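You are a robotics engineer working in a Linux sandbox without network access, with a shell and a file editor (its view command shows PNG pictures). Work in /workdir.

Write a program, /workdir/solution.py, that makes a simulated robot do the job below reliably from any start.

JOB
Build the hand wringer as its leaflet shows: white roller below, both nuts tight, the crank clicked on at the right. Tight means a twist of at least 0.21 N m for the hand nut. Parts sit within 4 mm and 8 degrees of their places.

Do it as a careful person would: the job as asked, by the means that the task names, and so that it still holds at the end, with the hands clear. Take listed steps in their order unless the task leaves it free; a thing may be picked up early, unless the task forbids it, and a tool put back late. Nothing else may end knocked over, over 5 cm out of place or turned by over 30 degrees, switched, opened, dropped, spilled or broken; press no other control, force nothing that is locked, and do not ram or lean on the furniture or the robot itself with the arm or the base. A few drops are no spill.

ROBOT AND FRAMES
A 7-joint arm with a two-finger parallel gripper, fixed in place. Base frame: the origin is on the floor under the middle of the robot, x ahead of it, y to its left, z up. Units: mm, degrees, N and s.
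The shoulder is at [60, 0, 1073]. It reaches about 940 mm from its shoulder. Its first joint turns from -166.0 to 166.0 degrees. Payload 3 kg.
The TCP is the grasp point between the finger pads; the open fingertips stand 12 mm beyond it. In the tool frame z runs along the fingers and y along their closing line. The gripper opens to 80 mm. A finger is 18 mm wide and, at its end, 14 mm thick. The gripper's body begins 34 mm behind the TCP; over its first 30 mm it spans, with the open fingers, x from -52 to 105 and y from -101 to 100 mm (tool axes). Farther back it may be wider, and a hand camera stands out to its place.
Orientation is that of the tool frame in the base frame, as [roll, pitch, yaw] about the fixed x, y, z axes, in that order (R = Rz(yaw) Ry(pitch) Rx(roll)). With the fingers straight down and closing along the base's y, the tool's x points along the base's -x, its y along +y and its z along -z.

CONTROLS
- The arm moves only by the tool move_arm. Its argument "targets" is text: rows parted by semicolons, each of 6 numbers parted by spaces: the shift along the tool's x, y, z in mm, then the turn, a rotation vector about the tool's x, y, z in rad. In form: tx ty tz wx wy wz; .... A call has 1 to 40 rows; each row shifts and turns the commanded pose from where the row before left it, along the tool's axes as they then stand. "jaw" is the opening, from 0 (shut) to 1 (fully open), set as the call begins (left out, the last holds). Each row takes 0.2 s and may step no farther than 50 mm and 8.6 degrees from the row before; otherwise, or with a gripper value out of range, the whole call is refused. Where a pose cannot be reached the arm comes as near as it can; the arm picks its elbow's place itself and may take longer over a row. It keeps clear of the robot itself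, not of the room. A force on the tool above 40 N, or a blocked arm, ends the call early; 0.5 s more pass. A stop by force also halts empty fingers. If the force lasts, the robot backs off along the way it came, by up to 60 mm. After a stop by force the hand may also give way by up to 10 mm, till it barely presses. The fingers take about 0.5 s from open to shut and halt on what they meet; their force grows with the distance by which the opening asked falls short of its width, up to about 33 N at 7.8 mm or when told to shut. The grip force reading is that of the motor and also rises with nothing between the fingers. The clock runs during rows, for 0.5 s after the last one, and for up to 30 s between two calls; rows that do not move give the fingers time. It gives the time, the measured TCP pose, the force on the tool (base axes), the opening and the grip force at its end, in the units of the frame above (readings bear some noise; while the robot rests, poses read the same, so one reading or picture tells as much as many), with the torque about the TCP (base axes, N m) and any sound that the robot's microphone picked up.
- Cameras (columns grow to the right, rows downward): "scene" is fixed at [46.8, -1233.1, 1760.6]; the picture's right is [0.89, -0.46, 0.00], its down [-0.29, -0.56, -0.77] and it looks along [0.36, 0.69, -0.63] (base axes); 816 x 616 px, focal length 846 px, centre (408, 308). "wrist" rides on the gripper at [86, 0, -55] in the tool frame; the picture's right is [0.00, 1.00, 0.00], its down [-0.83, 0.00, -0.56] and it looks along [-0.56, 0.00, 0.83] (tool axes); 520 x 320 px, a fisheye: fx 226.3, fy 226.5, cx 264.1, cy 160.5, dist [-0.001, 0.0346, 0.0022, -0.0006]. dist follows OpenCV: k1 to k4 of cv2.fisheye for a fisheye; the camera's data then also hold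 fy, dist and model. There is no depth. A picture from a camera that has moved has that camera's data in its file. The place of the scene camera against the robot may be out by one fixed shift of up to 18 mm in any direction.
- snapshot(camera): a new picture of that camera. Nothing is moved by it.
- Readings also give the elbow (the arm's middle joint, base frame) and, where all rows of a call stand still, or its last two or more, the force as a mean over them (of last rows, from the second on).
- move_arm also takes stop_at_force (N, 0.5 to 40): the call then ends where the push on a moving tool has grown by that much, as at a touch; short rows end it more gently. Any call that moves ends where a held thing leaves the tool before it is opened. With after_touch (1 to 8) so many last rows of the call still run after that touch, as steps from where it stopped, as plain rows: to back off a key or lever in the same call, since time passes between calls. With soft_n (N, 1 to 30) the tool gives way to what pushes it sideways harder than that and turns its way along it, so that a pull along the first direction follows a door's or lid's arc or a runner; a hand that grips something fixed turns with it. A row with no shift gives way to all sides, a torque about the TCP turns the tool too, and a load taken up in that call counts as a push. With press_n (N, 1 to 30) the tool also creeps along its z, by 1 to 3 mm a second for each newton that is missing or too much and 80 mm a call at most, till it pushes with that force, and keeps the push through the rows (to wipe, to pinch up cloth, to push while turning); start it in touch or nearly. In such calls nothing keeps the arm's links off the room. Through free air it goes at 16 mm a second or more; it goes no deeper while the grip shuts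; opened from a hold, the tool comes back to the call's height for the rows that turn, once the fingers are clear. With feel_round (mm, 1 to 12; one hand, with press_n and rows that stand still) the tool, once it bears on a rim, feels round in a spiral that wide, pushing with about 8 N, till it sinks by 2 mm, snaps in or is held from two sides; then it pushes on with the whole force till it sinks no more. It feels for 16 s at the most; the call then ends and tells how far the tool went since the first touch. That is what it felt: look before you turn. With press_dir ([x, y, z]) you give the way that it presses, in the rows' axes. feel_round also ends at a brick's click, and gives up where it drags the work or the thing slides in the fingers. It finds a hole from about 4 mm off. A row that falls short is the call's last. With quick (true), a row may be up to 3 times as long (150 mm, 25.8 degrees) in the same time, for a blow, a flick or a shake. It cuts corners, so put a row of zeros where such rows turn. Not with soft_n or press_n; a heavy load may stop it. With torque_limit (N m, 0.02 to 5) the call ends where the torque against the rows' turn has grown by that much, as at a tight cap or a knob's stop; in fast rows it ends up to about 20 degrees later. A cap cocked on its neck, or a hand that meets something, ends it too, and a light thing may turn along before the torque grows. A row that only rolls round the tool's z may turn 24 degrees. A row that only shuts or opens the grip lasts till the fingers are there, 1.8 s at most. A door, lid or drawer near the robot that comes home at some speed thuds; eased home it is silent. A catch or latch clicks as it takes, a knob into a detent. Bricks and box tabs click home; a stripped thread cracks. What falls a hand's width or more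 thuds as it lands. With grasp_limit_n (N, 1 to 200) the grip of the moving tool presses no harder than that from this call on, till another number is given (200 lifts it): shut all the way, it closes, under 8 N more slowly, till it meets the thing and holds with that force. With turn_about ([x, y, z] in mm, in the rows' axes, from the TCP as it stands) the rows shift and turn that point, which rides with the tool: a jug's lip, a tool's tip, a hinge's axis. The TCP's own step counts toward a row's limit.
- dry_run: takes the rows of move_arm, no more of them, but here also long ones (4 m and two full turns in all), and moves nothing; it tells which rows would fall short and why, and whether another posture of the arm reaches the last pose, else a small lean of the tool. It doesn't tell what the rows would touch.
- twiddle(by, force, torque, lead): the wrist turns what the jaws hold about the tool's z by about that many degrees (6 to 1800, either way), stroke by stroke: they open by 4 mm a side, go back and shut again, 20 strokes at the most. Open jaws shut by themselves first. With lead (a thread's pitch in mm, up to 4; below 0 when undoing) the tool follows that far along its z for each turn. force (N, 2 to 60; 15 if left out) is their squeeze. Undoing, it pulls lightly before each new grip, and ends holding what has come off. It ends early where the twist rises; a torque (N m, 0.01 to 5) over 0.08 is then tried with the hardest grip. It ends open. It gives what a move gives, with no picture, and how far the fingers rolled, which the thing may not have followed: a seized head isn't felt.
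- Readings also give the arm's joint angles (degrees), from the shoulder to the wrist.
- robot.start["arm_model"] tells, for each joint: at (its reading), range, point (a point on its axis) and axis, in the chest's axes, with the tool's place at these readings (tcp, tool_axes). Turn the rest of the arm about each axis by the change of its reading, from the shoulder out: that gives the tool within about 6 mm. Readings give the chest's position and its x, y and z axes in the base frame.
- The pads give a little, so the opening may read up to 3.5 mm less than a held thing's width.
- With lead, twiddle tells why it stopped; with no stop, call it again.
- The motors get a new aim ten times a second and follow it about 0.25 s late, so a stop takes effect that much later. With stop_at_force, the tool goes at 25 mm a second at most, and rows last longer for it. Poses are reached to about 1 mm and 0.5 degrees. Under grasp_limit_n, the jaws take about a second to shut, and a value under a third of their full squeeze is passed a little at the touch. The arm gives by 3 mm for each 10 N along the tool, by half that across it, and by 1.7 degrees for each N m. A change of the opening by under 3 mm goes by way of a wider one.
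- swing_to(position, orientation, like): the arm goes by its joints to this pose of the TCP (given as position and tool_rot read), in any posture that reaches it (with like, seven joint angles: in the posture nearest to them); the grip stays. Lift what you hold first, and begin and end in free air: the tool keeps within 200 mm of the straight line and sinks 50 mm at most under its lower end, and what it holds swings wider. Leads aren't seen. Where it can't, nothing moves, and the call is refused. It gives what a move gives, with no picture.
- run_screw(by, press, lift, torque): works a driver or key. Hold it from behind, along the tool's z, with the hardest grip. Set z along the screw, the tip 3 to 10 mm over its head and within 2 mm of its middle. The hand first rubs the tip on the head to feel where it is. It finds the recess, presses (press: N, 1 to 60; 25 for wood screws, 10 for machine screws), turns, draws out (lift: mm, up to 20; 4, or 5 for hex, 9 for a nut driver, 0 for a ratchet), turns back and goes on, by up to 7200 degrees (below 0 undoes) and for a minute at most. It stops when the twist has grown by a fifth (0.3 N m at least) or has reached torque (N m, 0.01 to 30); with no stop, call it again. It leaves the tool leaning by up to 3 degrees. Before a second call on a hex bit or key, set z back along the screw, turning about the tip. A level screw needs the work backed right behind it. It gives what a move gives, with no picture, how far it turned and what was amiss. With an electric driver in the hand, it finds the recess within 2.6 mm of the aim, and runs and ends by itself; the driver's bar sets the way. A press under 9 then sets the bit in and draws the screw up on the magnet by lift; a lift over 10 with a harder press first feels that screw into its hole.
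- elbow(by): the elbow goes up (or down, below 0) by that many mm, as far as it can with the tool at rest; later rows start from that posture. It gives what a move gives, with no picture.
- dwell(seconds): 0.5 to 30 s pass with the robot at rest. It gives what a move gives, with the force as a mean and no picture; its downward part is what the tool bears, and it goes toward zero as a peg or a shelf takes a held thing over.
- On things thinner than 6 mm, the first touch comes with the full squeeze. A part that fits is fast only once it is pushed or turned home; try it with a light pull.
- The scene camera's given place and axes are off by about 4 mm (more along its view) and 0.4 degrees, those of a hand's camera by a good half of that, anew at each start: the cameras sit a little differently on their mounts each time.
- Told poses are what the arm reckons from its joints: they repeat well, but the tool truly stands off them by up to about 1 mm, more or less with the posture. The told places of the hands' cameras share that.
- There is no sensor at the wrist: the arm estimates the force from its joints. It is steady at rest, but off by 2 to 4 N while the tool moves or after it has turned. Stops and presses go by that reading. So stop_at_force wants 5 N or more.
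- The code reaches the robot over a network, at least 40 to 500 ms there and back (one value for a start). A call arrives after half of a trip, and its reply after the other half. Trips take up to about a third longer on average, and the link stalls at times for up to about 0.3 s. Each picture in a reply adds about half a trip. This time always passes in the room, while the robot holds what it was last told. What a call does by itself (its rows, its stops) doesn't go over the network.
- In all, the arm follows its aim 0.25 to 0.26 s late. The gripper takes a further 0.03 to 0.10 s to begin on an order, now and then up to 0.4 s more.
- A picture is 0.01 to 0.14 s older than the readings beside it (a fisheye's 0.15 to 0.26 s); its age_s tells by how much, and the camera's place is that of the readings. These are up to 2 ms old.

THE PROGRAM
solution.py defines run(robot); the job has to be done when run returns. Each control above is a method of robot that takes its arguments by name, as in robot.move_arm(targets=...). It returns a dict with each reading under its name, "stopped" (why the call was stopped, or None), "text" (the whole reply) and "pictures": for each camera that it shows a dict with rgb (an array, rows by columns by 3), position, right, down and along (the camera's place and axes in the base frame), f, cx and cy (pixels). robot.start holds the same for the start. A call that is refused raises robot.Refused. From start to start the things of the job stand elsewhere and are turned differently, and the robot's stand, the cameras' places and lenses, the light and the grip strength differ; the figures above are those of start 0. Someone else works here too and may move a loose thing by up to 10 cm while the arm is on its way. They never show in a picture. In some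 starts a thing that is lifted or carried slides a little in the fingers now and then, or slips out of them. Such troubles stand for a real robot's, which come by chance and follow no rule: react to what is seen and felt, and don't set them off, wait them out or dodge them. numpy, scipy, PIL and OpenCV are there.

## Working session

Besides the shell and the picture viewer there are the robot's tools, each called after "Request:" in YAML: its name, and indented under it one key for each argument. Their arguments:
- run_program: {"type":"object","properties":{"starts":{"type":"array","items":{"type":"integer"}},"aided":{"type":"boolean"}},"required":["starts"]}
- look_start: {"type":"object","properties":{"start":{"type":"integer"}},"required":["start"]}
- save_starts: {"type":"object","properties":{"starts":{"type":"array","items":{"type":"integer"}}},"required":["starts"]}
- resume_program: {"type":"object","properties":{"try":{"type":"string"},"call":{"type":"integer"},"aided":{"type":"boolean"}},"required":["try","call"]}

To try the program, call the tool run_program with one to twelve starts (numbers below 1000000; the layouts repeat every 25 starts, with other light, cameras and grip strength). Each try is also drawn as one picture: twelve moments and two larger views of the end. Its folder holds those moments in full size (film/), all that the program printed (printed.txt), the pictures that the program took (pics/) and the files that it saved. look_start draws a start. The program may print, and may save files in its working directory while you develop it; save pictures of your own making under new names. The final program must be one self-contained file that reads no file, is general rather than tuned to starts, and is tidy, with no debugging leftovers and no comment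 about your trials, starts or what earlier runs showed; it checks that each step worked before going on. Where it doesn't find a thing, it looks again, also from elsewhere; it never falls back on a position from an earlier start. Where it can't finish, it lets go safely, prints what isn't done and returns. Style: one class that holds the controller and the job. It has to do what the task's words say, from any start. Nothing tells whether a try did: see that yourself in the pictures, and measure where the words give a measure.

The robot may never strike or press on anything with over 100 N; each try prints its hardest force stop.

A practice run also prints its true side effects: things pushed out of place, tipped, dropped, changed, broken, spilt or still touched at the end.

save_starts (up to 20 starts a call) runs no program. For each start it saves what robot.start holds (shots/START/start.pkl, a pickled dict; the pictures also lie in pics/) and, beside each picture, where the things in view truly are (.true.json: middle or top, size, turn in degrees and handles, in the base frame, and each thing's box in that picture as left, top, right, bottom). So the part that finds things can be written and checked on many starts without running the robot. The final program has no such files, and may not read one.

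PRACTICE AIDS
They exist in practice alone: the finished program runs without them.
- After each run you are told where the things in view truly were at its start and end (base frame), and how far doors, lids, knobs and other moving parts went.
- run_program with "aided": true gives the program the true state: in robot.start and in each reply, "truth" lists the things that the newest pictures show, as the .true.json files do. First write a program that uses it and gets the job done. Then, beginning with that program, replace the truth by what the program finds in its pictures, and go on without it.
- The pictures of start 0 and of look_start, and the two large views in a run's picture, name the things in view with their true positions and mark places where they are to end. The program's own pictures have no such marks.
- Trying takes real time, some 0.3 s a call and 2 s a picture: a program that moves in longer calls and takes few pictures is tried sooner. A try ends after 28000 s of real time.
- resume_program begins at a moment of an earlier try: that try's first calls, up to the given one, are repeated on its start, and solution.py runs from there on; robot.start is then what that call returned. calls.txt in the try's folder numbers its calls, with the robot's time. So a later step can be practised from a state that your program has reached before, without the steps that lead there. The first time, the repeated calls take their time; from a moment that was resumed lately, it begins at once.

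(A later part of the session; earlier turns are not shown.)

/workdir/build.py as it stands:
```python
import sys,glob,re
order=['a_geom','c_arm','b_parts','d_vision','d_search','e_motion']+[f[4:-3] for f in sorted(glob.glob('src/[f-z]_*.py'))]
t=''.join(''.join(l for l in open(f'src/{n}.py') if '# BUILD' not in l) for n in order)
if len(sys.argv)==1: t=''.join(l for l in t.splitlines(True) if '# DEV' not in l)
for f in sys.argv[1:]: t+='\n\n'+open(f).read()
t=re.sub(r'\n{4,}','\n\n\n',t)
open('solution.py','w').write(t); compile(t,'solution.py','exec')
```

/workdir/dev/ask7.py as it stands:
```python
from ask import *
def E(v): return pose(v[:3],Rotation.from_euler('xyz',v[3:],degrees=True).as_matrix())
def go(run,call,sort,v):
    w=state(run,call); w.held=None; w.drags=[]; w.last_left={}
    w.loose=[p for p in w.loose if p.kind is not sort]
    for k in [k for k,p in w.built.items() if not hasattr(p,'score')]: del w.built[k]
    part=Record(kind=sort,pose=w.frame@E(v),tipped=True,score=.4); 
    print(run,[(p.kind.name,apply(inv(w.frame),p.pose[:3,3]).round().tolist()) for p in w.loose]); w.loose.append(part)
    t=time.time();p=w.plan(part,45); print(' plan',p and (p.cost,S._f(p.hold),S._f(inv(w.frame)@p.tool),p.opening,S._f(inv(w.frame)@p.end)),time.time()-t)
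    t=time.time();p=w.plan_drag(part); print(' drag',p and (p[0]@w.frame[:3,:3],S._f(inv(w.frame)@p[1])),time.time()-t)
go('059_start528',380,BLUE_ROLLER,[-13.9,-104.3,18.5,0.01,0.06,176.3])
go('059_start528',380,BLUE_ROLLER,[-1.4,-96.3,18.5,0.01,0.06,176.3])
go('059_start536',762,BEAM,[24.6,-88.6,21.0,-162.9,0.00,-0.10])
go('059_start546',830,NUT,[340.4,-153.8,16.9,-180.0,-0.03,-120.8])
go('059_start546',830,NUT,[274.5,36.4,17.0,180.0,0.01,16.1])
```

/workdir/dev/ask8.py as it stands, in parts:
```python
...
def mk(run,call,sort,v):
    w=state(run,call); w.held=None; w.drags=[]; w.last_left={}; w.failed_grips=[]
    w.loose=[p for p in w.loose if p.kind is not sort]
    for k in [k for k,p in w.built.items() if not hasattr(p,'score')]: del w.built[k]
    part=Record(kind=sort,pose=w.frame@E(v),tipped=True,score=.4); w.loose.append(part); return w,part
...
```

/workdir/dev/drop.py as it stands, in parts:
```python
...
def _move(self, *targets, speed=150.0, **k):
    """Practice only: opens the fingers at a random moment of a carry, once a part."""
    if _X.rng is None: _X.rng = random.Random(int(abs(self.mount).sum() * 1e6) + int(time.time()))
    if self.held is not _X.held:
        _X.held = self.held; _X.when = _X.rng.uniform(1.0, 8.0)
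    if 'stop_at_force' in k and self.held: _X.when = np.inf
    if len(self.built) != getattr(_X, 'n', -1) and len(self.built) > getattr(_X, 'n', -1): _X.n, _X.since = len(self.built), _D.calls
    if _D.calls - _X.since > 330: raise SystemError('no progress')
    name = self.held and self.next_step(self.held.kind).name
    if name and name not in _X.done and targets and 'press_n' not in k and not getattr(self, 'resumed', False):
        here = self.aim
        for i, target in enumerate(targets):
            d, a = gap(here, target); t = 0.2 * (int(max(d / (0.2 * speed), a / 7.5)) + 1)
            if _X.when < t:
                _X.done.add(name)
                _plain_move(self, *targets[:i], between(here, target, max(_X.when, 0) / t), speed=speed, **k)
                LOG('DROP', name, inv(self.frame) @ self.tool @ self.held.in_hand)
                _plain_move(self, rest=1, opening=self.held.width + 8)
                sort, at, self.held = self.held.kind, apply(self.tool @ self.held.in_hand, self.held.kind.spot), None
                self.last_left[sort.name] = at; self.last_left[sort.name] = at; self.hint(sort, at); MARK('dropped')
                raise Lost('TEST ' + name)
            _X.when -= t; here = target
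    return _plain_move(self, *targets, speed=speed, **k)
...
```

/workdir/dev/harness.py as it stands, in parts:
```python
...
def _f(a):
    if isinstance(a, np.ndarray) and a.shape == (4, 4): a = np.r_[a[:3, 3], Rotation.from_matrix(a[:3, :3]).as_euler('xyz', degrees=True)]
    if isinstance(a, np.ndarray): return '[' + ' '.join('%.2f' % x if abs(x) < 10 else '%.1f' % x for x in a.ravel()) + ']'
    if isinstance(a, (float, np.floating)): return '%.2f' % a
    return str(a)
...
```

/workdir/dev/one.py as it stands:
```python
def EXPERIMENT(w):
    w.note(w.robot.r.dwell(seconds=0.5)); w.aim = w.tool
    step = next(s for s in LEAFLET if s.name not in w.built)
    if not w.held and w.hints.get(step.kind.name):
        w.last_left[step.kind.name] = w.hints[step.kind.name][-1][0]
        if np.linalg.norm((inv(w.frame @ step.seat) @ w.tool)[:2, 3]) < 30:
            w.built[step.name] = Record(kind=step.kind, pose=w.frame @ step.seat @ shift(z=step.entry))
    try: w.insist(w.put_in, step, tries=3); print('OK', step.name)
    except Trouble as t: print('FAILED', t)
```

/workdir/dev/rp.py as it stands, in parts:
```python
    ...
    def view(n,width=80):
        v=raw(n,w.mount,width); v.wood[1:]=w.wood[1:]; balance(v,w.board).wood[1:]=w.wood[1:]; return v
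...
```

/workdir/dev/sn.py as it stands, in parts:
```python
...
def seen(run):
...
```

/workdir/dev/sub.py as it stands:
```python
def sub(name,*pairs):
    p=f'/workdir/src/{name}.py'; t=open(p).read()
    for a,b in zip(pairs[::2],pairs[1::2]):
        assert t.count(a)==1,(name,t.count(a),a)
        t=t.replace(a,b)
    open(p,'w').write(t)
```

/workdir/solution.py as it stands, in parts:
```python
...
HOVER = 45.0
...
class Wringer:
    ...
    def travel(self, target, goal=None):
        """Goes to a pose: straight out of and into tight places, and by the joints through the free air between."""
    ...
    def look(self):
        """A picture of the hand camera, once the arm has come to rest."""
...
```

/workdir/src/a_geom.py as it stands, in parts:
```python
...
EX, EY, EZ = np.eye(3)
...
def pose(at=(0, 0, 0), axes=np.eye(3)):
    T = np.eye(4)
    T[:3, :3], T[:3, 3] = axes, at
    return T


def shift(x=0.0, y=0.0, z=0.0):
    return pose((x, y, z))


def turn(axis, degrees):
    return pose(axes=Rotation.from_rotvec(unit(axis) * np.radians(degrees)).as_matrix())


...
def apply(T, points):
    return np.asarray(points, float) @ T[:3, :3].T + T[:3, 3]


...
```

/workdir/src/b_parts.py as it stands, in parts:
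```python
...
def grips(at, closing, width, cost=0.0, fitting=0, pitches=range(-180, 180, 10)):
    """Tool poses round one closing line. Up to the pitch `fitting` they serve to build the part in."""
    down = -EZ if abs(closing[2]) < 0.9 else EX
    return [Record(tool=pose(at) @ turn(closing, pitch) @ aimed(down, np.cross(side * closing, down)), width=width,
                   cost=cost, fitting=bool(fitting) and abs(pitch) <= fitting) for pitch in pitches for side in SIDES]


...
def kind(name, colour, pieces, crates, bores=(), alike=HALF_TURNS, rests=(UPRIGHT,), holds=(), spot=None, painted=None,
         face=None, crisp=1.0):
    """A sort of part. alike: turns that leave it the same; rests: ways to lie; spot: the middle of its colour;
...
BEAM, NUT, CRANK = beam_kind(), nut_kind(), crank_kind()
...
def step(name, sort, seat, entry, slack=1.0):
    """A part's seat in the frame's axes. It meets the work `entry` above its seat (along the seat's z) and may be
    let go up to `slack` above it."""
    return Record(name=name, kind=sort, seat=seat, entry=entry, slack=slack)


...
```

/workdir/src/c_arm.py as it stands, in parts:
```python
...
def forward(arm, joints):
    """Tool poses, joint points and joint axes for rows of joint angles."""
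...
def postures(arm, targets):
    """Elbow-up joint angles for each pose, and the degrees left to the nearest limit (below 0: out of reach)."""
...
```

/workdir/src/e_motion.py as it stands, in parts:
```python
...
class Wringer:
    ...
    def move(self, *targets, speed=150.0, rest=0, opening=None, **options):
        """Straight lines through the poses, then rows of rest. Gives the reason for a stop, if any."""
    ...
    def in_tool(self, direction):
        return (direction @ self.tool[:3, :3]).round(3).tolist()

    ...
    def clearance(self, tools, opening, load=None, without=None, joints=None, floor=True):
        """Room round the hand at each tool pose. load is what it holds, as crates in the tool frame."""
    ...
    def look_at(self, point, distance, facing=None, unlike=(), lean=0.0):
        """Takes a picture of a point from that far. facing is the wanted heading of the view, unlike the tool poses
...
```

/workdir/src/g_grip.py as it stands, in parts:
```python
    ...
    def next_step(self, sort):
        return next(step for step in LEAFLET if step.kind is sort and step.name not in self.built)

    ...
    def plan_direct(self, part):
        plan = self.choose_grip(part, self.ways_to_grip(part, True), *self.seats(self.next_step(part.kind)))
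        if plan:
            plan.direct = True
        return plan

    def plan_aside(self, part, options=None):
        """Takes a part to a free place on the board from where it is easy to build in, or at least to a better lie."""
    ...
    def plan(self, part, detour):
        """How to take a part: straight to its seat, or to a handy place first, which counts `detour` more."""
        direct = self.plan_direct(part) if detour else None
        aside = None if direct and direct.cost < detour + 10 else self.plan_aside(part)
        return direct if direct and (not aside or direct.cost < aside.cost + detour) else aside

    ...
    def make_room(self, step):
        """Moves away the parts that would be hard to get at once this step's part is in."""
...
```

View /workdir/v/sn.png

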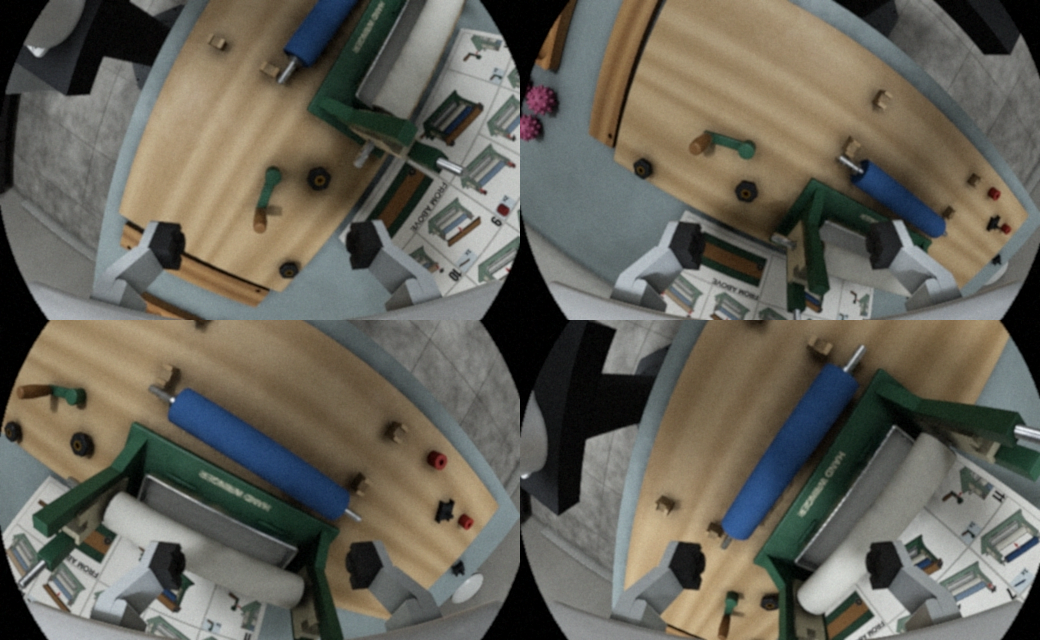

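```bash
cd /workdir && cat > /tmp/e5.py <<'E'
import sys; sys.path.insert(0,'/workdir/dev')
from sub import sub
sub('g_grip','''        direct = self.plan_direct(part) if detour else None
        aside = None if direct and direct.cost < detour + 10 else self.plan_aside(part)
        return direct if direct and (not aside or direct.cost < aside.cost + detour) else aside
''','''        lie = part.pose
        for roll in (0, 20, -20, 26, -26) if part.kind.rolls else (0,):
            part.pose = lie @ turn(EX, roll)
            direct = self.plan_direct(part) if detour else None
            aside = None if direct and direct.cost < detour + 10 else self.plan_aside(part)
            if direct or aside:
                return direct if direct and (not aside or direct.cost < aside.cost + detour) else aside
        part.pose = lie
        return None
''','''which counts `detour` more."""''','''which counts `detour` more.
        A roller in a tight place is taken as if it had rolled a little."""''',
'''(8 if sort.rolls else 3)''','''3''','''(*range(0, 360, 20), -3, 3, 177, 183)''','''range(0, 360, 20)''',
'''        detour = 45
''','''        detour = 150 if step.kind.rolls else 45
''')
E
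python /tmp/e5.py; python build.py dev/harness.py dev/one.py; cd dev; export OMP_NUM_THREADS=1 OPENBLAS_NUM_THREADS=1; sed -i "s/^go('059_start546.*//; s/^go('059_start536.*/go('059_start528',380,BLUE_ROLLER,[-1.4,-86,19.5,0.01,0.06,180])/" ask7.py; python ask7.py | grep -v ^059
```

```text
 plan (np.float64(31.67827000558582), '[-0.01 0.00 9.29 180.0 0.00 180.0]', '[-14.1 -107.5 27.2 -160.0 -0.06 -3.70]', 58, '[-0.00 -0.00 119.0 0.00 0.00 180.0]') 1.0960557460784912
 drag (array([-23.49,   8.55,  -0.  ]), '[-13.9 -104.3 51.5 -180.0 -0.02 -90.1]') 1.952638864517212
 plan (np.float64(51.70721089515694), '[-0.01 0.00 9.29 180.0 0.00 180.0]', '[-1.61 -99.5 27.2 -160.0 -0.06 -3.70]', 58, '[-0.00 -0.00 119.0 0.00 0.00 180.0]') 0.6652994155883789
 drag (array([-25.,  -0.,  -0.]), '[-1.41 -96.3 51.5 -180.0 -0.02 -90.1]') 1.7542226314544678
 plan (np.float64(56.00079504343642), '[-0.01 1.31 11.3 -180.0 0.00 -180.0]', '[-1.40 -91.1 29.7 -152.0 -0.06 -0.00]', 48, '[-321.2 -44.2 19.9 0.01 0.00 -180.0]') 0.7656910419464111
 drag (array([-220.  ,   -0.04,   -0.  ]), '[38.6 -86.0 52.5 -180.0 -0.02 -90.1]') 1.8292784690856934
```

Request:
resume_program:
  try: "059_start528"
  call: 309
  aided: true

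```text
start 528: the program ran to its end; ended at 597 s after 34 calls; force stops 0; side effects: none; picture: runs/064_start528/film.png
truly, at the start (base frame, mm): drain pan middle [611.0, 452.0, 752.0], turned 88.0 degrees; bearing block middle [462.0, 409.0, 762.0], turned -20.0 degrees; bearing block middle [532.0, 416.0, 762.0], turned 9.0 degrees; bearing block middle [357.0, 511.0, 762.0], turned -157.0 degrees; bearing block middle [354.0, 573.0, 762.0], turned -172.0 degrees; pressure pad middle [433.0, 477.0, 755.0], turned 104.0 degrees; buffer middle [369.0, 376.0, 752.0], turned 43.0 degrees; pressure pad middle [483.0, 655.0, 743.0], turned -19.0 degrees; buffer middle [404.0, 524.0, 752.0], turned -49.0 degrees; drive roller middle [454.0, 157.0, 765.0], turned 0.0 degrees; top roller middle [379.0, 170.0, 765.0], turned 0.0 degrees; top beam middle [498.0, -308.0, 737.0], turned 1.0 degrees; hand nut middle [584.0, -44.0, 750.0], turned -166.0 degrees; hand nut middle [637.0, -204.0, 750.0], turned 115.0 degrees; crank middle [533.0, -98.0, 771.0], turned -78.0 degrees
truly, at the end (base frame, mm): drain pan middle [585.0, 170.0, 766.0], turned 90.0 degrees; bearing block middle [584.0, 295.0, 807.0], turned -90.0 degrees; bearing block middle [584.0, 45.0, 807.0], turned 90.0 degrees; bearing block middle [584.0, 295.0, 848.0], turned -90.0 degrees; bearing block middle [585.0, 45.0, 848.0], turned -90.0 degrees; pressure pad middle [414.0, 461.0, 755.0], turned 125.0 degrees; buffer middle [369.0, 376.0, 752.0], turned 43.0 degrees; pressure pad middle [483.0, 655.0, 743.0], turned -19.0 degrees; buffer middle [404.0, 524.0, 752.0], turned -49.0 degrees; drive roller middle [584.0, 156.0, 820.0], turned 0.0 degrees; top roller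 middle [585.0, 170.0, 861.0], turned -180.0 degrees; top beam middle [498.0, -308.0, 737.0], turned 1.0 degrees; hand nut middle [584.0, -44.0, 750.0], turned -166.0 degrees; hand nut middle [637.0, -204.0, 750.0], turned 115.0 degrees; crank middle [533.0, -98.0, 771.0], turned -78.0 degrees; wringer frame middle [584.0, 170.0, 835.0], turned -90.0 degrees
OK blue roller
```

```bash
cd /workdir; for r in $(ls runs | tail -1); do ./lh $r 'DROP|TROUBLE|MARK|#|plan|drag' 150 | head -50; done
```

```text
 #0 found blue roller [-14.1 -104.3 18.7 0.01 0.04 176.3] score 0.44 pics [0, 1]
 #1 kept blue roller [-13.9 -104.5 18.9 -20.0 0.07 176.4] score 0.51 pics [2, 3]
plan 31.51 grip [-0.00 0.00 9.10 180.0 0.00 180.0] skew [0.00 0.00 0.00] open 58 direct True change 0.36 0.08
 #2 held blue roller [-14.4 -108.2 64.2 -20.0 0.07 176.4] score 0.54 pics [4]
 #3 held blue roller [-0.28 0.64 146.7 -0.10 0.27 179.9] score 0.61 pics [5]
== MARK lined call 336 cpu 15
 #4 held blue roller [-0.21 0.22 118.7 -0.15 -0.00 179.9] score 0.54 pics [6]
 #5 frame frame [-0.20 -0.17 -0.00 0.00 0.00 -0.02] score 0.52 L832 pics [7]
 #6 built blue roller [0.05 0.58 117.7 0.00 -0.24 -0.02] score 0.58 pics [7]
```

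Request:
resume_program:
  try: "059_start536"
  call: 647
  aided: true

```text
start 536: the program ran to its end; ended at 1400 s after 119 calls; force stops 1, the hardest at 40 N; side effects: none; picture: runs/065_start536/film.png
truly, at the start (base frame, mm): drain pan middle [606.0, 513.0, 752.0], turned -26.0 degrees; bearing block middle [479.0, 702.0, 750.0], turned -153.0 degrees; bearing block middle [289.0, 616.0, 762.0], turned 128.0 degrees; bearing block middle [444.0, 553.0, 762.0], turned 65.0 degrees; bearing block middle [366.0, 652.0, 762.0], turned -22.0 degrees; pressure pad middle [321.0, 495.0, 755.0], turned -150.0 degrees; buffer middle [431.0, 499.0, 752.0], turned -175.0 degrees; pressure pad middle [388.0, 437.0, 755.0], turned -115.0 degrees; buffer middle [262.0, 477.0, 740.0], turned -165.0 degrees; drive roller middle [404.0, 207.0, 765.0], turned 0.0 degrees; top roller middle [329.0, 220.0, 765.0], turned 0.0 degrees; top beam middle [543.0, -203.0, 749.0], turned -169.0 degrees; hand nut middle [526.0, 37.0, 750.0], turned 0.0 degrees; hand nut middle [589.0, -91.0, 750.0], turned 15.0 degrees; crank middle [434.0, -30.0, 771.0], turned -177.0 degrees; wringer frame middle [534.0, 220.0, 835.0], turned -90.0 degrees
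truly, at the end (base frame, mm): drain pan middle [534.0, 220.0, 766.0], turned -90.0 degrees; bearing block middle [534.0, 95.0, 848.0], turned 90.0 degrees; bearing block middle [534.0, 345.0, 848.0], turned 90.0 degrees; bearing block middle [534.0, 345.0, 807.0], turned -90.0 degrees; bearing block middle [534.0, 95.0, 807.0], turned -90.0 degrees; pressure pad middle [534.0, 95.0, 881.0], turned -90.0 degrees; buffer middle [535.0, 345.0, 890.0], turned -177.0 degrees; pressure pad middle [534.0, 345.0, 881.0], turned -90.0 degrees; buffer middle [534.0, 95.0, 890.0], turned -18.0 degrees; drive roller middle [534.0, 206.0, 820.0], turned 0.0 degrees; top roller middle [535.0, 220.0, 861.0], turned -180.0 degrees; top beam middle [446.0, 190.0, 757.0], turned -90.0 degrees; hand nut middle [531.0, -101.0, 750.0], turned 37.0 degrees; hand nut middle [589.0, -91.0, 750.0], turned 15.0 degrees; crank middle [434.0, -30.0, 771.0], turned -177.0 degrees; wringer frame middle [534.0, 220.0, 835.0], turned -90.0 degrees
Trying again: the top beam cannot be got at where it lies.
Trying again: the top beam cannot be got at where it lies.
FAILED the top beam cannot be got at where it lies
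```

```bash
cd /workdir; for r in $(ls runs | tail -1); do ./lh $r 'DROP|TROUBLE|MARK|#|plan|drag|press_n|turn over' 170 | head -70; done
```

```text
 #0 found top beam [3.29 -89.7 20.9 -163.2 -0.21 -0.06] score 0.55 pics [1, 0]
 #1 kept top beam [3.92 -89.6 20.9 -163.1 0.13 -0.06] score 0.59 pics [2, 3]
plan None
drag top beam [-220.0 -0.10 0.01] [3.91 -87.5 33.2 180.0 -0.01 -90.0]
   c666 t1155 move_ press_n=10 press_dir=[0.002, 0.0, 1.0] stop_at_force=20 [-6.05 -87.3 36.8] F [-0.60 0.20 -0.80] w 0.00 {'stopped': "stopped in row 5: touch"
 #2 found top beam [-7.78 -88.2 17.7 -176.5 1.13 0.11] score 0.26 pics []
 #3 kept top beam [-7.73 -89.4 20.2 -163.7 -0.05 -0.06] score 0.63 pics [6, 7]
plan None
drag top beam [25.0 0.01 -0.00] [-7.72 -87.5 32.5 180.0 -0.01 -90.0]
   c692 t1214 move_ press_n=10 press_dir=[0.002, 0.002, 1.0] stop_at_force=20 [16.1 -87.5 36.4] F [-4.20 -3.30 10.4] w 0.00  
 #4 found top beam [15.8 -89.4 20.0 164.6 -0.22 180.0] score 0.56 pics [8, 9]
 #5 kept top beam [15.6 -89.7 20.6 162.9 -0.07 179.9] score 0.70 pics [10, 11]
plan None
drag top beam [25.0 0.01 -0.00] [15.6 -87.7 32.9 180.0 -0.01 -90.0]
   c713 t1269 move_ press_n=10 press_dir=[-0.003, 0.002, 1.0] stop_at_force=20 [38.6 -87.5 36.5] F [-5.90 -1.20 8.00] w 0.00  
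 #6 found top beam [36.8 -89.3 20.1 -166.0 -0.22 -0.07] score 0.52 pics [12, 13]
 #7 kept top beam [37.0 -89.5 20.6 -163.9 -0.12 -0.08] score 0.68 pics [14, 15]
plan None
drag top beam [-220.0 -0.10 0.01] [37.0 -87.5 32.8 180.0 -0.01 -90.0]
   c734 t1320 move_ press_n=10 press_dir=[0.0, 0.003, 1.0] stop_at_force=20 [29.0 -87.2 36.7] F [0.60 0.80 1.30] w 0.00 {'stopped': 'stopped in row 4: the force on the to
 #8 found top beam [30.7 -89.4 20.2 -164.3 -0.06 -0.00] score 0.36 pics []
 #9 kept top beam [30.1 -89.7 20.8 -163.4 -0.04 -0.03] score 0.68 pics [18, 19]
plan None
TROUBLE the top beam cannot be got at where it lies
 #10 kept top beam [29.9 -89.6 20.5 -164.4 -0.13 -0.08] score 0.69 pics [20, 21]
plan None
TROUBLE the top beam cannot be got at where it lies
 #11 kept top beam [30.1 -89.5 20.6 -164.3 -0.14 -0.10] score 0.69 pics [22, 23]
plan None
TROUBLE the top beam cannot be got at where it lies
```

```bash
cd /workdir && grep -n "stop_at_force=6\|40 N" runs/065_start536/log.txt | cut -c1-200 | head -6; cat > /tmp/e6.py <<'E'
import sys; sys.path.insert(0,'/workdir/dev')
from sub import sub
sub('g_grip','''        self.move(pose(way) @ self.aim, speed=20, press_n=10, press_dir=self.in_tool(-EZ), stop_at_force=20)
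''','''        for force in (5, 9):
            self.move(rest=6, press_n=force, press_dir=self.in_tool(-EZ))
        self.move(pose(way) @ self.aim, speed=20, press_n=9, press_dir=self.in_tool(-EZ), stop_at_force=25)
''','''self.move(shift(z=-5) @ tool, stop_at_force=6, speed=15)''','''self.move(shift(z=-5) @ tool, stop_at_force=6, speed=10)''')
E
python /tmp/e6.py; python build.py dev/harness.py dev/one.py
```

```text
28:   c665 t1154 move_ stop_at_force=6 [4.05 -87.6 36.4] F [0.70 -2.50 6.10] w 0.00 {'stopped': "stopped in row 13: the force on the tool changed by as much as was asked; the commanded pose now lies o
59:   c691 t1212 move_ stop_at_force=6 [-8.05 -87.6 36.3] F [0.60 -0.50 0.10] w 0.00 {'stopped': "stopped in row 13: the force on the tool changed by as much as was asked; the commanded pose now lies 
84:   c712 t1267 move_ stop_at_force=6 [16.5 -88.0 36.3] F [1.30 -3.70 10.6] w 0.00 {'stopped': "stopped in row 13: the force on the tool changed by as much as was asked; the commanded pose now lies o
109:   c733 t1319 move_ stop_at_force=6 [36.5 -87.6 36.5] F [1.40 -0.70 3.70] w 0.00 {'stopped': "stopped in row 13: the force on the tool changed by as much as was asked; the commanded pose now lies 
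110:   c734 t1320 move_ press_n=10 press_dir=[0.0, 0.003, 1.0] stop_at_force=20 [29.0 -87.2 36.7] F [0.60 0.80 1.30] w 0.00 {'stopped': 'stopped in row 4: the force on the tool passed its limit at 40 
111:   c735 t1322 move_  [29.2 -87.3 76.3] F [0.20 0.80 -1.20] w 0.00 {'stops so far': '1, the hardest at 40 N'} 
```

Request:
resume_program:
  try: "059_start536"
  call: 647
  aided: true

```text
start 536: the program ran to its end; ended at 1546 s after 199 calls; force stops 2, the hardest at 40 N; side effects: none; picture: runs/066_start536/film.png
truly, at the start (base frame, mm): drain pan middle [606.0, 513.0, 752.0], turned -26.0 degrees; bearing block middle [479.0, 702.0, 750.0], turned -153.0 degrees; bearing block middle [289.0, 616.0, 762.0], turned 128.0 degrees; bearing block middle [444.0, 553.0, 762.0], turned 65.0 degrees; bearing block middle [366.0, 652.0, 762.0], turned -22.0 degrees; pressure pad middle [321.0, 495.0, 755.0], turned -150.0 degrees; buffer middle [431.0, 499.0, 752.0], turned -175.0 degrees; pressure pad middle [388.0, 437.0, 755.0], turned -115.0 degrees; buffer middle [262.0, 477.0, 740.0], turned -165.0 degrees; drive roller middle [404.0, 207.0, 765.0], turned 0.0 degrees; top roller middle [329.0, 220.0, 765.0], turned 0.0 degrees; top beam middle [543.0, -203.0, 749.0], turned -169.0 degrees; hand nut middle [526.0, 37.0, 750.0], turned 0.0 degrees; hand nut middle [589.0, -91.0, 750.0], turned 15.0 degrees; crank middle [434.0, -30.0, 771.0], turned -177.0 degrees; wringer frame middle [534.0, 220.0, 835.0], turned -90.0 degrees
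truly, at the end (base frame, mm): drain pan middle [534.0, 220.0, 766.0], turned -90.0 degrees; bearing block middle [535.0, 95.0, 848.0], turned 90.0 degrees; bearing block middle [534.0, 345.0, 848.0], turned 90.0 degrees; bearing block middle [534.0, 345.0, 807.0], turned -90.0 degrees; bearing block middle [534.0, 95.0, 807.0], turned -90.0 degrees; pressure pad middle [534.0, 95.0, 881.0], turned -90.0 degrees; buffer middle [535.0, 345.0, 890.0], turned -177.0 degrees; pressure pad middle [535.0, 345.0, 881.0], turned -90.0 degrees; buffer middle [534.0, 95.0, 890.0], turned -18.0 degrees; drive roller middle [534.0, 206.0, 820.0], turned 0.0 degrees; top roller middle [535.0, 220.0, 861.0], turned -180.0 degrees; top beam middle [446.0, 194.0, 757.0], turned -90.0 degrees; hand nut middle [531.0, -101.0, 750.0], turned 37.0 degrees; hand nut middle [589.0, -91.0, 750.0], turned 15.0 degrees; crank middle [434.0, -30.0, 771.0], turned -177.0 degrees; wringer frame middle [534.0, 220.0, 835.0], turned -90.0 degrees
Trying again: the top beam cannot be got at where it lies.
Trying again: the top beam cannot be got at where it lies.
FAILED the top beam cannot be got at where it lies
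```

```bash
cd /workdir; for r in $(ls runs | tail -1); do ./lh $r 'DROP|TROUBLE|MARK|#|plan|drag|press_n|turn over' 170 | head -70; done
```

```text
 #0 found top beam [3.73 -89.7 20.9 -163.5 0.03 -0.07] score 0.55 pics [1, 0]
 #1 kept top beam [3.68 -89.6 20.6 -163.2 0.06 -0.05] score 0.58 pics [2, 3]
plan None
drag top beam [-220.0 -0.10 0.01] [3.67 -87.6 32.9 180.0 -0.01 -90.0]
   c666 t1150 move_ press_n=5 press_dir=[-0.003, 0.002, 1.0] [3.65 -86.8 36.7] F [2.00 -0.20 3.70] w 0.00  
   c667 t1152 move_ press_n=9 press_dir=[-0.003, 0.002, 1.0] [3.65 -86.8 36.5] F [2.80 -1.40 8.20] w 0.00  
   c668 t1153 move_ press_n=9 press_dir=[-0.002, 0.002, 1.0] stop_at_force=25 [-6.25 -88.3 36.2] F [2.30 -1.80 1.90] w 0.00 {'stopped': 'stopped in row 4: the force on th
 #2 found top beam [-2.92 -90.1 20.4 164.3 0.13 180.0] score 0.36 pics [4]
 #3 kept top beam [-2.86 -90.2 19.9 163.5 0.08 180.0] score 0.64 pics [6, 7]
plan None
drag top beam [25.0 0.01 -0.00] [-2.85 -88.2 32.2 180.0 -0.01 -90.0]
   c692 t1208 move_ press_n=5 press_dir=[0.0, 0.0, 1.0] [-3.45 -88.1 36.3] F [1.50 -1.40 8.70] w 0.00 {'mean force': [-1.09, -0.96, 5.53],
   c693 t1210 move_ press_n=9 press_dir=[0.002, 0.0, 1.0] [-3.35 -88.1 36.2] F [0.90 -1.80 7.70] w 0.00 {'mean force': [-1.51, -1.12, 7.91],
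   c694 t1212 move_ press_n=9 press_dir=[0.002, 0.0, 1.0] stop_at_force=25 [21.9 -88.5 36.0] F [-2.30 -3.20 8.90] w 0.00 
 #4 found top beam [21.6 -90.6 20.4 164.5 -0.08 179.9] score 0.58 pics [8, 9]
 #5 kept top beam [21.5 -90.8 20.5 163.3 0.02 180.0] score 0.71 pics [10, 11]
plan None
drag top beam [25.0 0.01 -0.00] [21.5 -88.8 32.8 180.0 -0.01 -90.0]
   c715 t1264 move_ press_n=5 press_dir=[0.0, 0.0, 1.0] [21.3 -89.2 36.1] F [-0.80 -1.80 4.20] w 0.00 {'mean force': [-2.46, 0.6, 5.01],
   c716 t1265 move_ press_n=9 press_dir=[0.002, 0.0, 1.0] [21.3 -89.2 36.0] F [-0.40 -3.40 9.80] w 0.00 {'mean force': [-3.08, 0.5, 8.78],
   c717 t1268 move_ press_n=9 press_dir=[0.003, 0.0, 1.0] stop_at_force=25 [45.1 -88.6 35.8] F [-5.50 -2.30 8.00] w 0.00 
 #6 found top beam [45.5 -90.5 20.4 165.6 -0.15 180.0] score 0.58 pics [12, 13]
 #7 kept top beam [45.5 -90.8 20.5 163.4 -0.02 180.0] score 0.69 pics [14, 15]
plan None
drag top beam [25.0 0.01 -0.00] [45.5 -88.8 32.8 180.0 -0.01 -90.0]
   c738 t1315 move_ press_n=5 press_dir=[0.003, 0.002, 1.0] [45.3 -88.9 36.0] F [0.40 -4.70 6.80] w 0.00 {'mean force': [-3.84, -0.53, 5.4],
   c739 t1317 move_ press_n=9 press_dir=[0.005, 0.002, 1.0] [45.3 -88.9 36.0] F [0.90 -5.80 9.10] w 0.00 {'mean force': [-5.78, -0.82, 8.74],
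   c740 t1319 move_ press_n=9 press_dir=[0.007, 0.002, 1.0] stop_at_force=25 [68.9 -88.8 35.7] F [-3.50 -1.60 6.00] w 0.00 
 #8 found top beam [68.5 -91.1 20.4 167.4 0.20 179.9] score 0.55 pics [16, 17]
 #9 kept top beam [68.8 -90.9 20.3 164.4 0.08 179.9] score 0.68 pics [18, 19]
plan None
drag top beam [-25.0 -0.01 0.00] [68.8 -89.0 32.6 180.0 -0.01 -90.0]
   c764 t1370 move_ press_n=5 press_dir=[-0.003, 0.002, 1.0] [68.7 -88.9 36.1] F [-0.10 -2.80 6.50] w 0.00 {'mean force': [-2.27, 0.32, 4.9],
   c765 t1372 move_ press_n=9 press_dir=[0.0, -0.0, 1.0] [68.7 -88.9 36.0] F [1.10 -3.70 8.30] w 0.00 {'mean force': [-3.45, -0.81, 8.41],
   c766 t1374 move_ press_n=9 press_dir=[0.002, -0.0, 1.0] stop_at_force=25 [45.5 -88.8 36.0] F [6.40 -3.90 10.6] w 0.00 
 #10 found top beam [47.3 -90.7 20.3 168.4 0.15 179.9] score 0.54 pics [21, 20]
 #11 kept top beam [47.5 -90.6 20.3 165.2 0.18 179.9] score 0.67 pics [22, 23]
plan None
drag top beam [-25.0 -0.01 0.00] [47.5 -88.8 32.5 180.0 -0.01 -90.0]
   c787 t1422 move_ press_n=5 press_dir=[0.002, -0.0, 1.0] [47.3 -89.0 36.1] F [-0.30 -2.40 7.90] w 0.00 {'mean force': [-1.58, 0.76, 5.07],
   c788 t1423 move_ press_n=9 press_dir=[0.003, -0.0, 1.0] [47.2 -89.0 36.0] F [-0.40 -2.70 8.50] w 0.00 {'mean force': [-2.51, 0.37, 8.7],
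   c789 t1425 move_ press_n=9 press_dir=[0.003, -0.0, 1.0] stop_at_force=25 [22.7 -88.9 35.8] F [4.10 -3.20 9.60] w 0.00 
 #12 found top beam [27.5 -90.2 20.2 -164.8 0.02 -0.08] score 0.57 pics [25, 24]
 #13 kept top beam [27.4 -90.6 20.5 -163.2 0.01 -0.06] score 0.71 pics [26, 27]
plan None
drag top beam [-220.0 -0.10 0.01] [27.4 -88.5 32.8 180.0 -0.01 -90.0]
   c810 t1471 move_ press_n=5 press_dir=[0.0, -0.003, 1.0] [27.8 -88.4 36.2] F [1.40 -1.70 5.40] w 0.00 {'mean force': [-1.8, -1.52, 5.16],
   c811 t1473 move_ press_n=9 press_dir=[0.002, -0.003, 1.0] [27.8 -88.4 36.1] F [2.30 -3.30 11.8] w 0.00 {'mean force': [-2.88, -2.0, 8.94],
   c812 t1474 move_ press_n=9 press_dir=[0.003, -0.003, 1.0] stop_at_force=25 [25.3 -88.8 36.2] F [0.10 -0.70 -0.30] w 0.00 {'stopped': 'stopped in row 2: the force on th
 #14 found top beam [26.9 -89.3 17.8 -176.1 0.68 0.08] score 0.30 pics []
 #15 kept top beam [26.9 -90.3 19.9 -164.1 -0.02 -0.04] score 0.64 pics [30, 31]
plan None
TROUBLE the top beam cannot be got at where it lies
 #16 kept top beam [26.6 -90.4 20.0 -163.7 -0.02 -0.04] score 0.64 pics [32, 33]
plan None
TROUBLE the top beam cannot be got at where it lies
 #17 kept top beam [26.2 -90.3 20.2 -164.3 -0.13 -0.09] score 0.71 pics [34, 35]
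plan None
TROUBLE the top beam cannot be got at where it lies
```

```bash
cd /workdir && cat > /tmp/e7.py <<'E'
import sys; sys.path.insert(0,'/workdir/dev')
from sub import sub
sub('b_parts','''    holes = lambda low''','''    holds += [grip for x in (-130, -95, 95, 130) for grip in grips((x, 0, 7), EY, 58, 30 + abs(x) / 2)]
    holes = lambda low''')
sub('g_grip','''key=lambda grip: grip.cost)[:6]
''','''key=lambda grip: grip.cost)
        holds = holds[:6] + holds[-4:] * (sort is BEAM)
''','''        for force in (5, 9):
            self.move(rest=6, press_n=force, press_dir=self.in_tool(-EZ))
        self.move(pose(way) @ self.aim, speed=20, press_n=9, press_dir=self.in_tool(-EZ), stop_at_force=25)
''','''        self.move(rest=6, press_n=6, press_dir=self.in_tool(-EZ))
        self.move(pose(way) @ self.aim, speed=15, press_n=10, press_dir=self.in_tool(-EZ), stop_at_force=18)
''','''holds), 150) if holds''','''holds), 180) if holds''')
E
python /tmp/e7.py; python build.py dev/harness.py dev/one.py; cd dev; export OMP_NUM_THREADS=1 OPENBLAS_NUM_THREADS=1; sed -i "/^go(/d" ask7.py; cat >> ask7.py <<'E'
for x in (3.7,25,47,68): go('059_start536',762,BEAM,[x,-90,20.5,-163.2,0.00,-0.10])
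E
python ask7.py | grep -v ^059
```

```text
 plan None 0.5176675319671631
 drag (array([-220.  ,   -0.1 ,    0.01]), '[3.71 -88.0 32.8 180.0 -0.01 -90.0]') 2.181629180908203
 plan None 0.5344469547271729
 drag (array([-220.  ,   -0.1 ,    0.01]), '[25.0 -88.0 32.8 180.0 -0.01 -90.0]') 2.2320773601531982
 plan None 0.5918774604797363
 drag (array([-220.  ,   -0.1 ,    0.01]), '[47.0 -88.0 32.8 180.0 -0.01 -90.0]') 2.218205451965332
 plan (np.float64(162.73252202060985), '[130.0 -0.49 5.26 0.00 10.0 180.0]', '[198.0 -88.2 15.6 179.0 -9.57 -177.2]', 76, '[-318.8 -124.2 39.0 180.0 -10.0 -60.0]') 1.6597752571105957
 drag (array([-140.  ,   -0.06,    0.01]), '[68.0 -88.0 32.8 180.0 -0.01 -90.0]') 2.2631938457489014
```

Request:
resume_program:
  try: "059_start536"
  call: 647
  aided: true

```text
start 536: the program ran to its end; ended at 1361 s after 118 calls; force stops 0; side effects: none; picture: runs/067_start536/film.png
truly, at the start (base frame, mm): drain pan middle [606.0, 513.0, 752.0], turned -26.0 degrees; bearing block middle [479.0, 702.0, 750.0], turned -153.0 degrees; bearing block middle [289.0, 616.0, 762.0], turned 128.0 degrees; bearing block middle [444.0, 553.0, 762.0], turned 65.0 degrees; bearing block middle [366.0, 652.0, 762.0], turned -22.0 degrees; pressure pad middle [321.0, 495.0, 755.0], turned -150.0 degrees; buffer middle [431.0, 499.0, 752.0], turned -175.0 degrees; pressure pad middle [388.0, 437.0, 755.0], turned -115.0 degrees; buffer middle [262.0, 477.0, 740.0], turned -165.0 degrees; drive roller middle [404.0, 207.0, 765.0], turned 0.0 degrees; top roller middle [329.0, 220.0, 765.0], turned 0.0 degrees; top beam middle [543.0, -203.0, 749.0], turned -169.0 degrees; hand nut middle [526.0, 37.0, 750.0], turned 0.0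 degrees; hand nut middle [589.0, -91.0, 750.0], turned 15.0 degrees; crank middle [434.0, -30.0, 771.0], turned -177.0 degrees; wringer frame middle [534.0, 220.0, 835.0], turned -90.0 degrees
truly, at the end (base frame, mm): drain pan middle [534.0, 220.0, 766.0], turned -90.0 degrees; bearing block middle [534.0, 95.0, 848.0], turned 90.0 degrees; bearing block middle [534.0, 345.0, 848.0], turned 90.0 degrees; bearing block middle [534.0, 345.0, 807.0], turned -90.0 degrees; bearing block middle [534.0, 95.0, 807.0], turned -90.0 degrees; pressure pad middle [534.0, 95.0, 881.0], turned -90.0 degrees; pressure pad middle [534.0, 345.0, 881.0], turned -90.0 degrees; buffer middle [534.0, 95.0, 890.0], turned -18.0 degrees; drive roller middle [535.0, 207.0, 820.0], turned 0.0 degrees; top roller middle [535.0, 220.0, 861.0], turned -180.0 degrees; top beam middle [407.0, 272.0, 764.0], turned 67.0 degrees; hand nut middle [531.0, -101.0, 750.0], turned 37.0 degrees; hand nut middle [589.0, -91.0, 750.0], turned 15.0 degrees; crank middle [434.0, -30.0, 771.0], turned -177.0 degrees; wringer board middle [449.0, 220.0, 747.0], turned -90.0 degrees; wringer frame middle [534.0, 220.0, 835.0], turned -90.0 degrees
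Trying again: the top beam slipped out of the fingers.
Trying again: there is no clear way for the arm.
FAILED there is no clear way for the arm
```

```bash
cd /workdir; for r in $(ls runs | tail -1); do ./lh $r 'DROP|TROUBLE|MARK|#|plan|drag|turn over|other' 170 | head -70; done
```

```text
 #0 found top beam [3.52 -89.5 20.8 163.6 0.01 179.9] score 0.55 pics [1, 0]
 #1 kept top beam [3.51 -89.7 21.1 162.7 0.01 180.0] score 0.60 pics [2, 3]
plan None
drag top beam [-220.0 -0.10 0.01] [3.52 -87.6 33.4 180.0 -0.01 -90.0]
 #2 found top beam [2.28 -88.7 18.6 -176.9 0.69 0.03] score 0.27 pics []
 #3 kept top beam [2.28 -89.9 20.1 -163.8 -0.05 -0.05] score 0.63 pics [6, 7]
plan None
drag top beam [70.0 0.03 -0.00] [2.29 -87.9 32.4 180.0 -0.01 -90.0]
 #4 found top beam [68.6 -89.5 20.6 -168.5 0.07 -0.00] score 0.51 pics [8, 9]
 #5 kept top beam [68.7 -89.5 20.8 -164.1 -0.13 -0.06] score 0.68 pics [10, 11]
plan None
 #6 kept top beam [68.8 -89.6 20.8 -164.2 -0.17 -0.11] score 0.64 pics [10, 11, 12]
plan 164.79 grip [130.0 -1.03 -0.42 0.00 10.0 180.0] skew [8.00 0.00 0.00] open 76 direct False change 0.24 0.08
 #7 held top beam [71.2 -91.4 47.7 -171.7 -9.49 0.12] score 0.25 pics [13]
other place 15.77 [-318.8 -124.2 39.0 180.0 -10.0 -60.0]
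TROUBLE the top beam slipped out of the fingers
 #8 found top beam [-74.3 -132.9 16.3 -35.4 0.36 -25.2] score 0.58 pics [15, 14]
 #9 kept top beam [-74.3 -132.7 17.5 -37.8 0.05 -25.0] score 0.44 pics [16, 17]
plan None
drag top beam [23.5 -8.54 0.00] [-72.5 -128.8 43.5 180.0 -0.02 -110.0]
 #10 found top beam [-53.0 -128.7 14.8 14.9 -3.27 157.4] score 0.31 pics [18, 19]
TROUBLE there is no clear way for the arm
TROUBLE there is no clear way for the arm
```

```bash
cd /workdir && awk '/^plan 164/{p=1} p' runs/067_start536/log.txt | cut -c1-200 | grep -v "POSTURE\|face" | sed -n '1,22p;60,100p'; cd dev && export OMP_NUM_THREADS=1 OPENBLAS_NUM_THREADS=1 && python sn.py 067_start536 p13 p16 p18 p19
```

```text
plan 164.79 grip [130.0 -1.03 -0.42 0.00 10.0 180.0] skew [8.00 0.00 0.00] open 76 direct False change 0.24 0.08
   c718 t1261 move_ stop_at_force=10 [198.4 -89.0 22.3] F [-1.00 0.00 -0.30] w 76.20  
   c719 t1263 move_ jaw=0.00 [198.4 -89.0 22.3] F [-2.00 -0.10 -0.90] w 59.20 g 25.60 {'mean force': [-0.25, 1.59, -0.73]} 
lift [-3.36 -2.85 5.04 19.0] [12.2 -31.3 -20.8 -1.16 1.54 1.85 -11.8 -12.2 -19.4]
   c720 t1264 move_  [199.9 -90.1 67.1] F [-2.50 0.10 -3.50] w 58.90  
 #7 held top beam [71.2 -91.4 47.7 -171.7 -9.49 0.12] score 0.25 pics [13]
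   slide [1.62 -0.00 -2.58 -0.00 -9.16 0.01] [0.06 0.10 0.25 0.08 0.22 0.07] truth off [0.11 0.30 3.64]
other place 15.77 [-318.8 -124.2 39.0 180.0 -10.0 -60.0]
   c722 t1268 move_  [201.0 -90.8 227.0] F [-1.30 -0.20 -3.80] w 57.90  
   c723 t1270 move_  [202.1 -89.8 310.2] F [-1.10 0.90 -5.50] w 57.90  
   c724 t1271 move_  [180.5 -93.5 309.9] F [-1.40 -1.10 -2.80] w 57.90  
   c725 t1276 move_  [15.6 -57.7 320.6] F [-8.30 -3.90 0.30] w 57.90  
   c726 t1279 move_  [-45.5 -61.0 319.3] F [-9.80 -4.80 3.30] w 0.00 {'stopped': 'stopped in row 9: the held thing left the tool; the commanded pose is now the measured one', 'stopped in row 9': 'the 
TROUBLE the top beam slipped out of the fingers
room crank 48.19 62.84
   c727 t1281 move_ jaw=1.00 [-45.0 -60.6 319.6] F [-10.0 -4.00 3.70] w 80.00 {'mean force': [-4.0, 10.01, 3.48]} 
   c728 t1283 move_  [40.8 33.5 212.7] F [-11.5 -4.10 4.70] w 80.00  
   c729 t1284 swing  [38.9 33.0 213.1] F [-11.5 -5.00 2.60] w 80.00  
   c731 t1289 move_  [68.9 -15.0 215.7] F [-7.70 -2.50 1.10] w 80.00  
   c732 t1290 swing  [68.8 -14.9 215.7] F [-7.80 -2.40 1.40] w 80.00  
collect top beam 1 [0.30 0.29 0.19 0.09 0.14 0.04 0.58]
 #8 found top beam [-74.3 -132.9 16.3 -35.4 0.36 -25.2] score 0.58 pics [15, 14]
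```

View /workdir/v/sn.png

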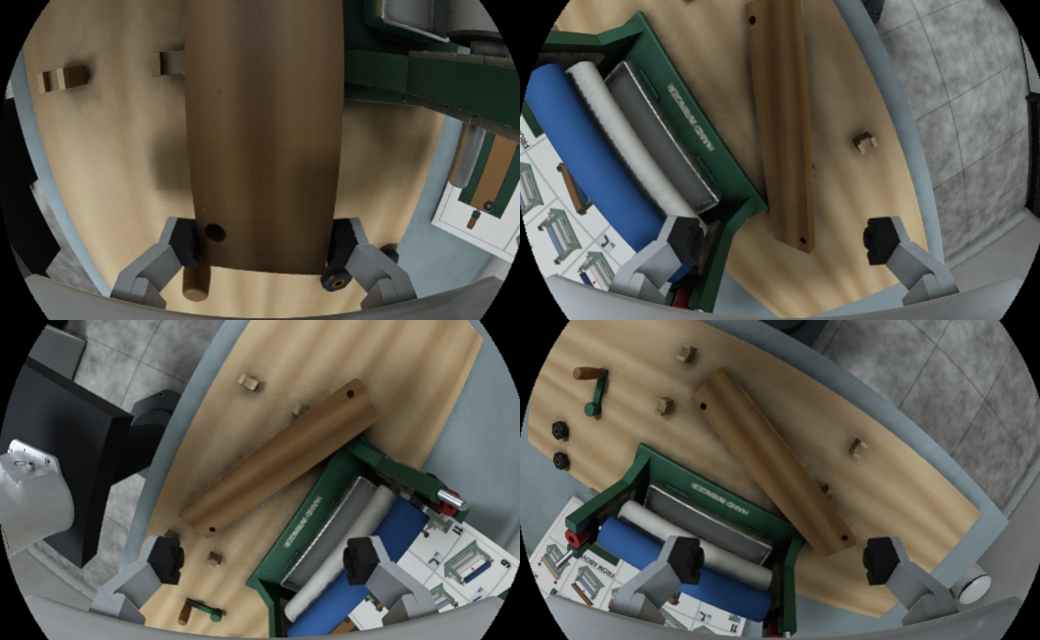

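```bash
cd /workdir && tail -12 runs/067_start536/log.txt | cut -c1-200; cat > /tmp/e8.py <<'E'
import sys; sys.path.insert(0,'/workdir/dev')
from sub import sub
sub('b_parts','''    holds += [grip for x in (-130, -95, 95, 130) for grip in grips((x, 0, 7), EY, 58, 30 + abs(x) / 2)]
''','')
sub('g_grip','''key=lambda grip: grip.cost)
        holds = holds[:6] + holds[-4:] * (sort is BEAM)
''','''key=lambda grip: grip.cost)[:6]
''')
sub('e_motion','''(np.clip(x, -180, 180), -95, z)''','''(np.clip(x, -180, 180), front, z)''','''        corners = np.array([(np.clip''','''        front = -150 if self.held.kind is BEAM else -95
        corners = np.array([(np.clip''')
E
python /tmp/e8.py; python build.py dev/harness.py dev/one.py; cd dev; export OMP_NUM_THREADS=1 OPENBLAS_NUM_THREADS=1; cat > ask10.py <<'E'
from ask8 import *
w,part=mk('059_start536',647,BEAM,[-53.0,-128.7,14.8,14.9,-3.27,157.4])
D=seen('067_start536'); T=D.pics[19]['tool']; w.tool=w.aim=T; q,sp=postures(w.arm,T); w.joints=q[0]; w.width=80
print(S._f(inv(w.frame)@T),q,w.clearance(T,80,joints=q))
def swing(a,b,t=None): print(' swing',b.round()); w.joints=b; w.tool=w.aim=forward(w.arm,b[None])[0][0]
w.swing=swing; w.move=lambda *a,**k:print(' move'); w.look=lambda:D.view(19)
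import traceback
for p in w.loose: print(p.kind.name,S._f(inv(w.frame)@p.pose))
try: w.make_room(w.next_step(BEAM))
except Exception: traceback.print_exc()
p=w.plan(part,45); print(p and (p.cost,S._f(inv(w.frame)@p.tool)))
try: w.look_at(apply(part.pose,BEAM.middle),237,unlike=[p.tool] if p else [],lean=12)
except Exception: traceback.print_exc()
E
python ask10.py
```

```text
collect top beam 1 [0.20 0.13 0.12 0.12 0.18 0.13 0.31]
 #10 found top beam [-53.0 -128.7 14.8 14.9 -3.27 157.4] score 0.31 pics [18, 19]
   c756 t1351 move_  [-54.0 -124.6 177.2] F [-3.30 -2.00 0.20] w 79.40  
   c757 t1352 swing  [-53.4 -124.8 177.6] F [-2.30 -1.20 -0.30] w 79.40  
   c759 t1353 move_ jaw=0.95 [-53.4 -124.8 177.6] F [-2.50 -1.10 -0.50] w 75.50 {'mean force': [-0.97, 2.28, -0.34]} 
TROUBLE there is no clear way for the arm
room crank 48.19 62.84
   c760 t1356 move_ jaw=1.00 [-53.4 -124.8 177.7] F [-2.80 -1.30 -0.90] w 79.40 {'mean force': [-0.94, 2.76, -1.05]} 
   c761 t1358 move_  [-53.4 -124.8 177.7] F [-3.10 -1.30 -0.90] w 79.40  
   c762 t1359 swing  [-53.4 -124.8 177.7] F [-3.10 -1.90 -0.60] w 79.40  
   c764 t1361 move_ jaw=0.95 [-53.4 -124.8 177.7] F [-2.70 -2.30 0.10] w 75.50 {'mean force': [-1.86, 3.0, -0.21]} 
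TROUBLE there is no clear way for the arm
[-43.5 -155.3 216.3 -180.0 -12.1 -59.9] [[ 38.88  -7.04   0.   142.74   2.12  56.26   7.39]] [30.]
crank [248.0 -73.1 -0.17 0.01 0.00 -87.0]
hand nut [311.3 54.0 -0.08 -0.01 0.01 15.3]
hand nut [321.7 -3.11 0.06 -0.01 0.01 27.8]
top beam [-53.0 -128.7 14.8 14.9 -3.27 157.4]
room crank 48.19 62.84
(np.float64(65.7266625397348), '[-32.4 -132.8 29.2 -162.4 -32.1 148.7]')
 swing [ 38.   2.   0. 139.   2.  51.   6.]
```

```bash
cd /workdir && cat > /tmp/e9.py <<'E'
import sys; sys.path.insert(0,'/workdir/dev')
from sub import sub
sub('g_grip','''                self.move(rest=1, opening=plan.opening)
                self.failed_grips.append(plan.tool)
                self.travel(plan.tool @ shift(z=-HOVER))
                self.failed_grips.pop()
                views.append(self.look())
''','''                if not self.hover(plan):
                    plan = None
                    continue
                views.append(self.look())
''','''    def close_in(self, part, detour):''','''    def hover(self, plan):
        """Brings the hand before a grip. False if the way there is barred."""
        self.move(rest=1, opening=plan.opening)
        self.failed_grips.append(plan.tool)
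        try:
            self.travel(plan.tool @ shift(z=-HOVER))
        except Barred:
            return False
        self.failed_grips.pop()
        return True

    def close_in(self, part, detour):''')
E
python /tmp/e9.py; sed -i 's/self.last_left\[sort.name\] = at; self.last_left\[sort.name\] = at;/self.last_left[sort.name] = at;/' dev/drop.py; python build.py dev/harness.py dev/drop.py; rm -rf dev/src_068; cp -r src dev/src_068; python -m pyflakes solution.py 2>/dev/null | head
```

```text
(no output)
```

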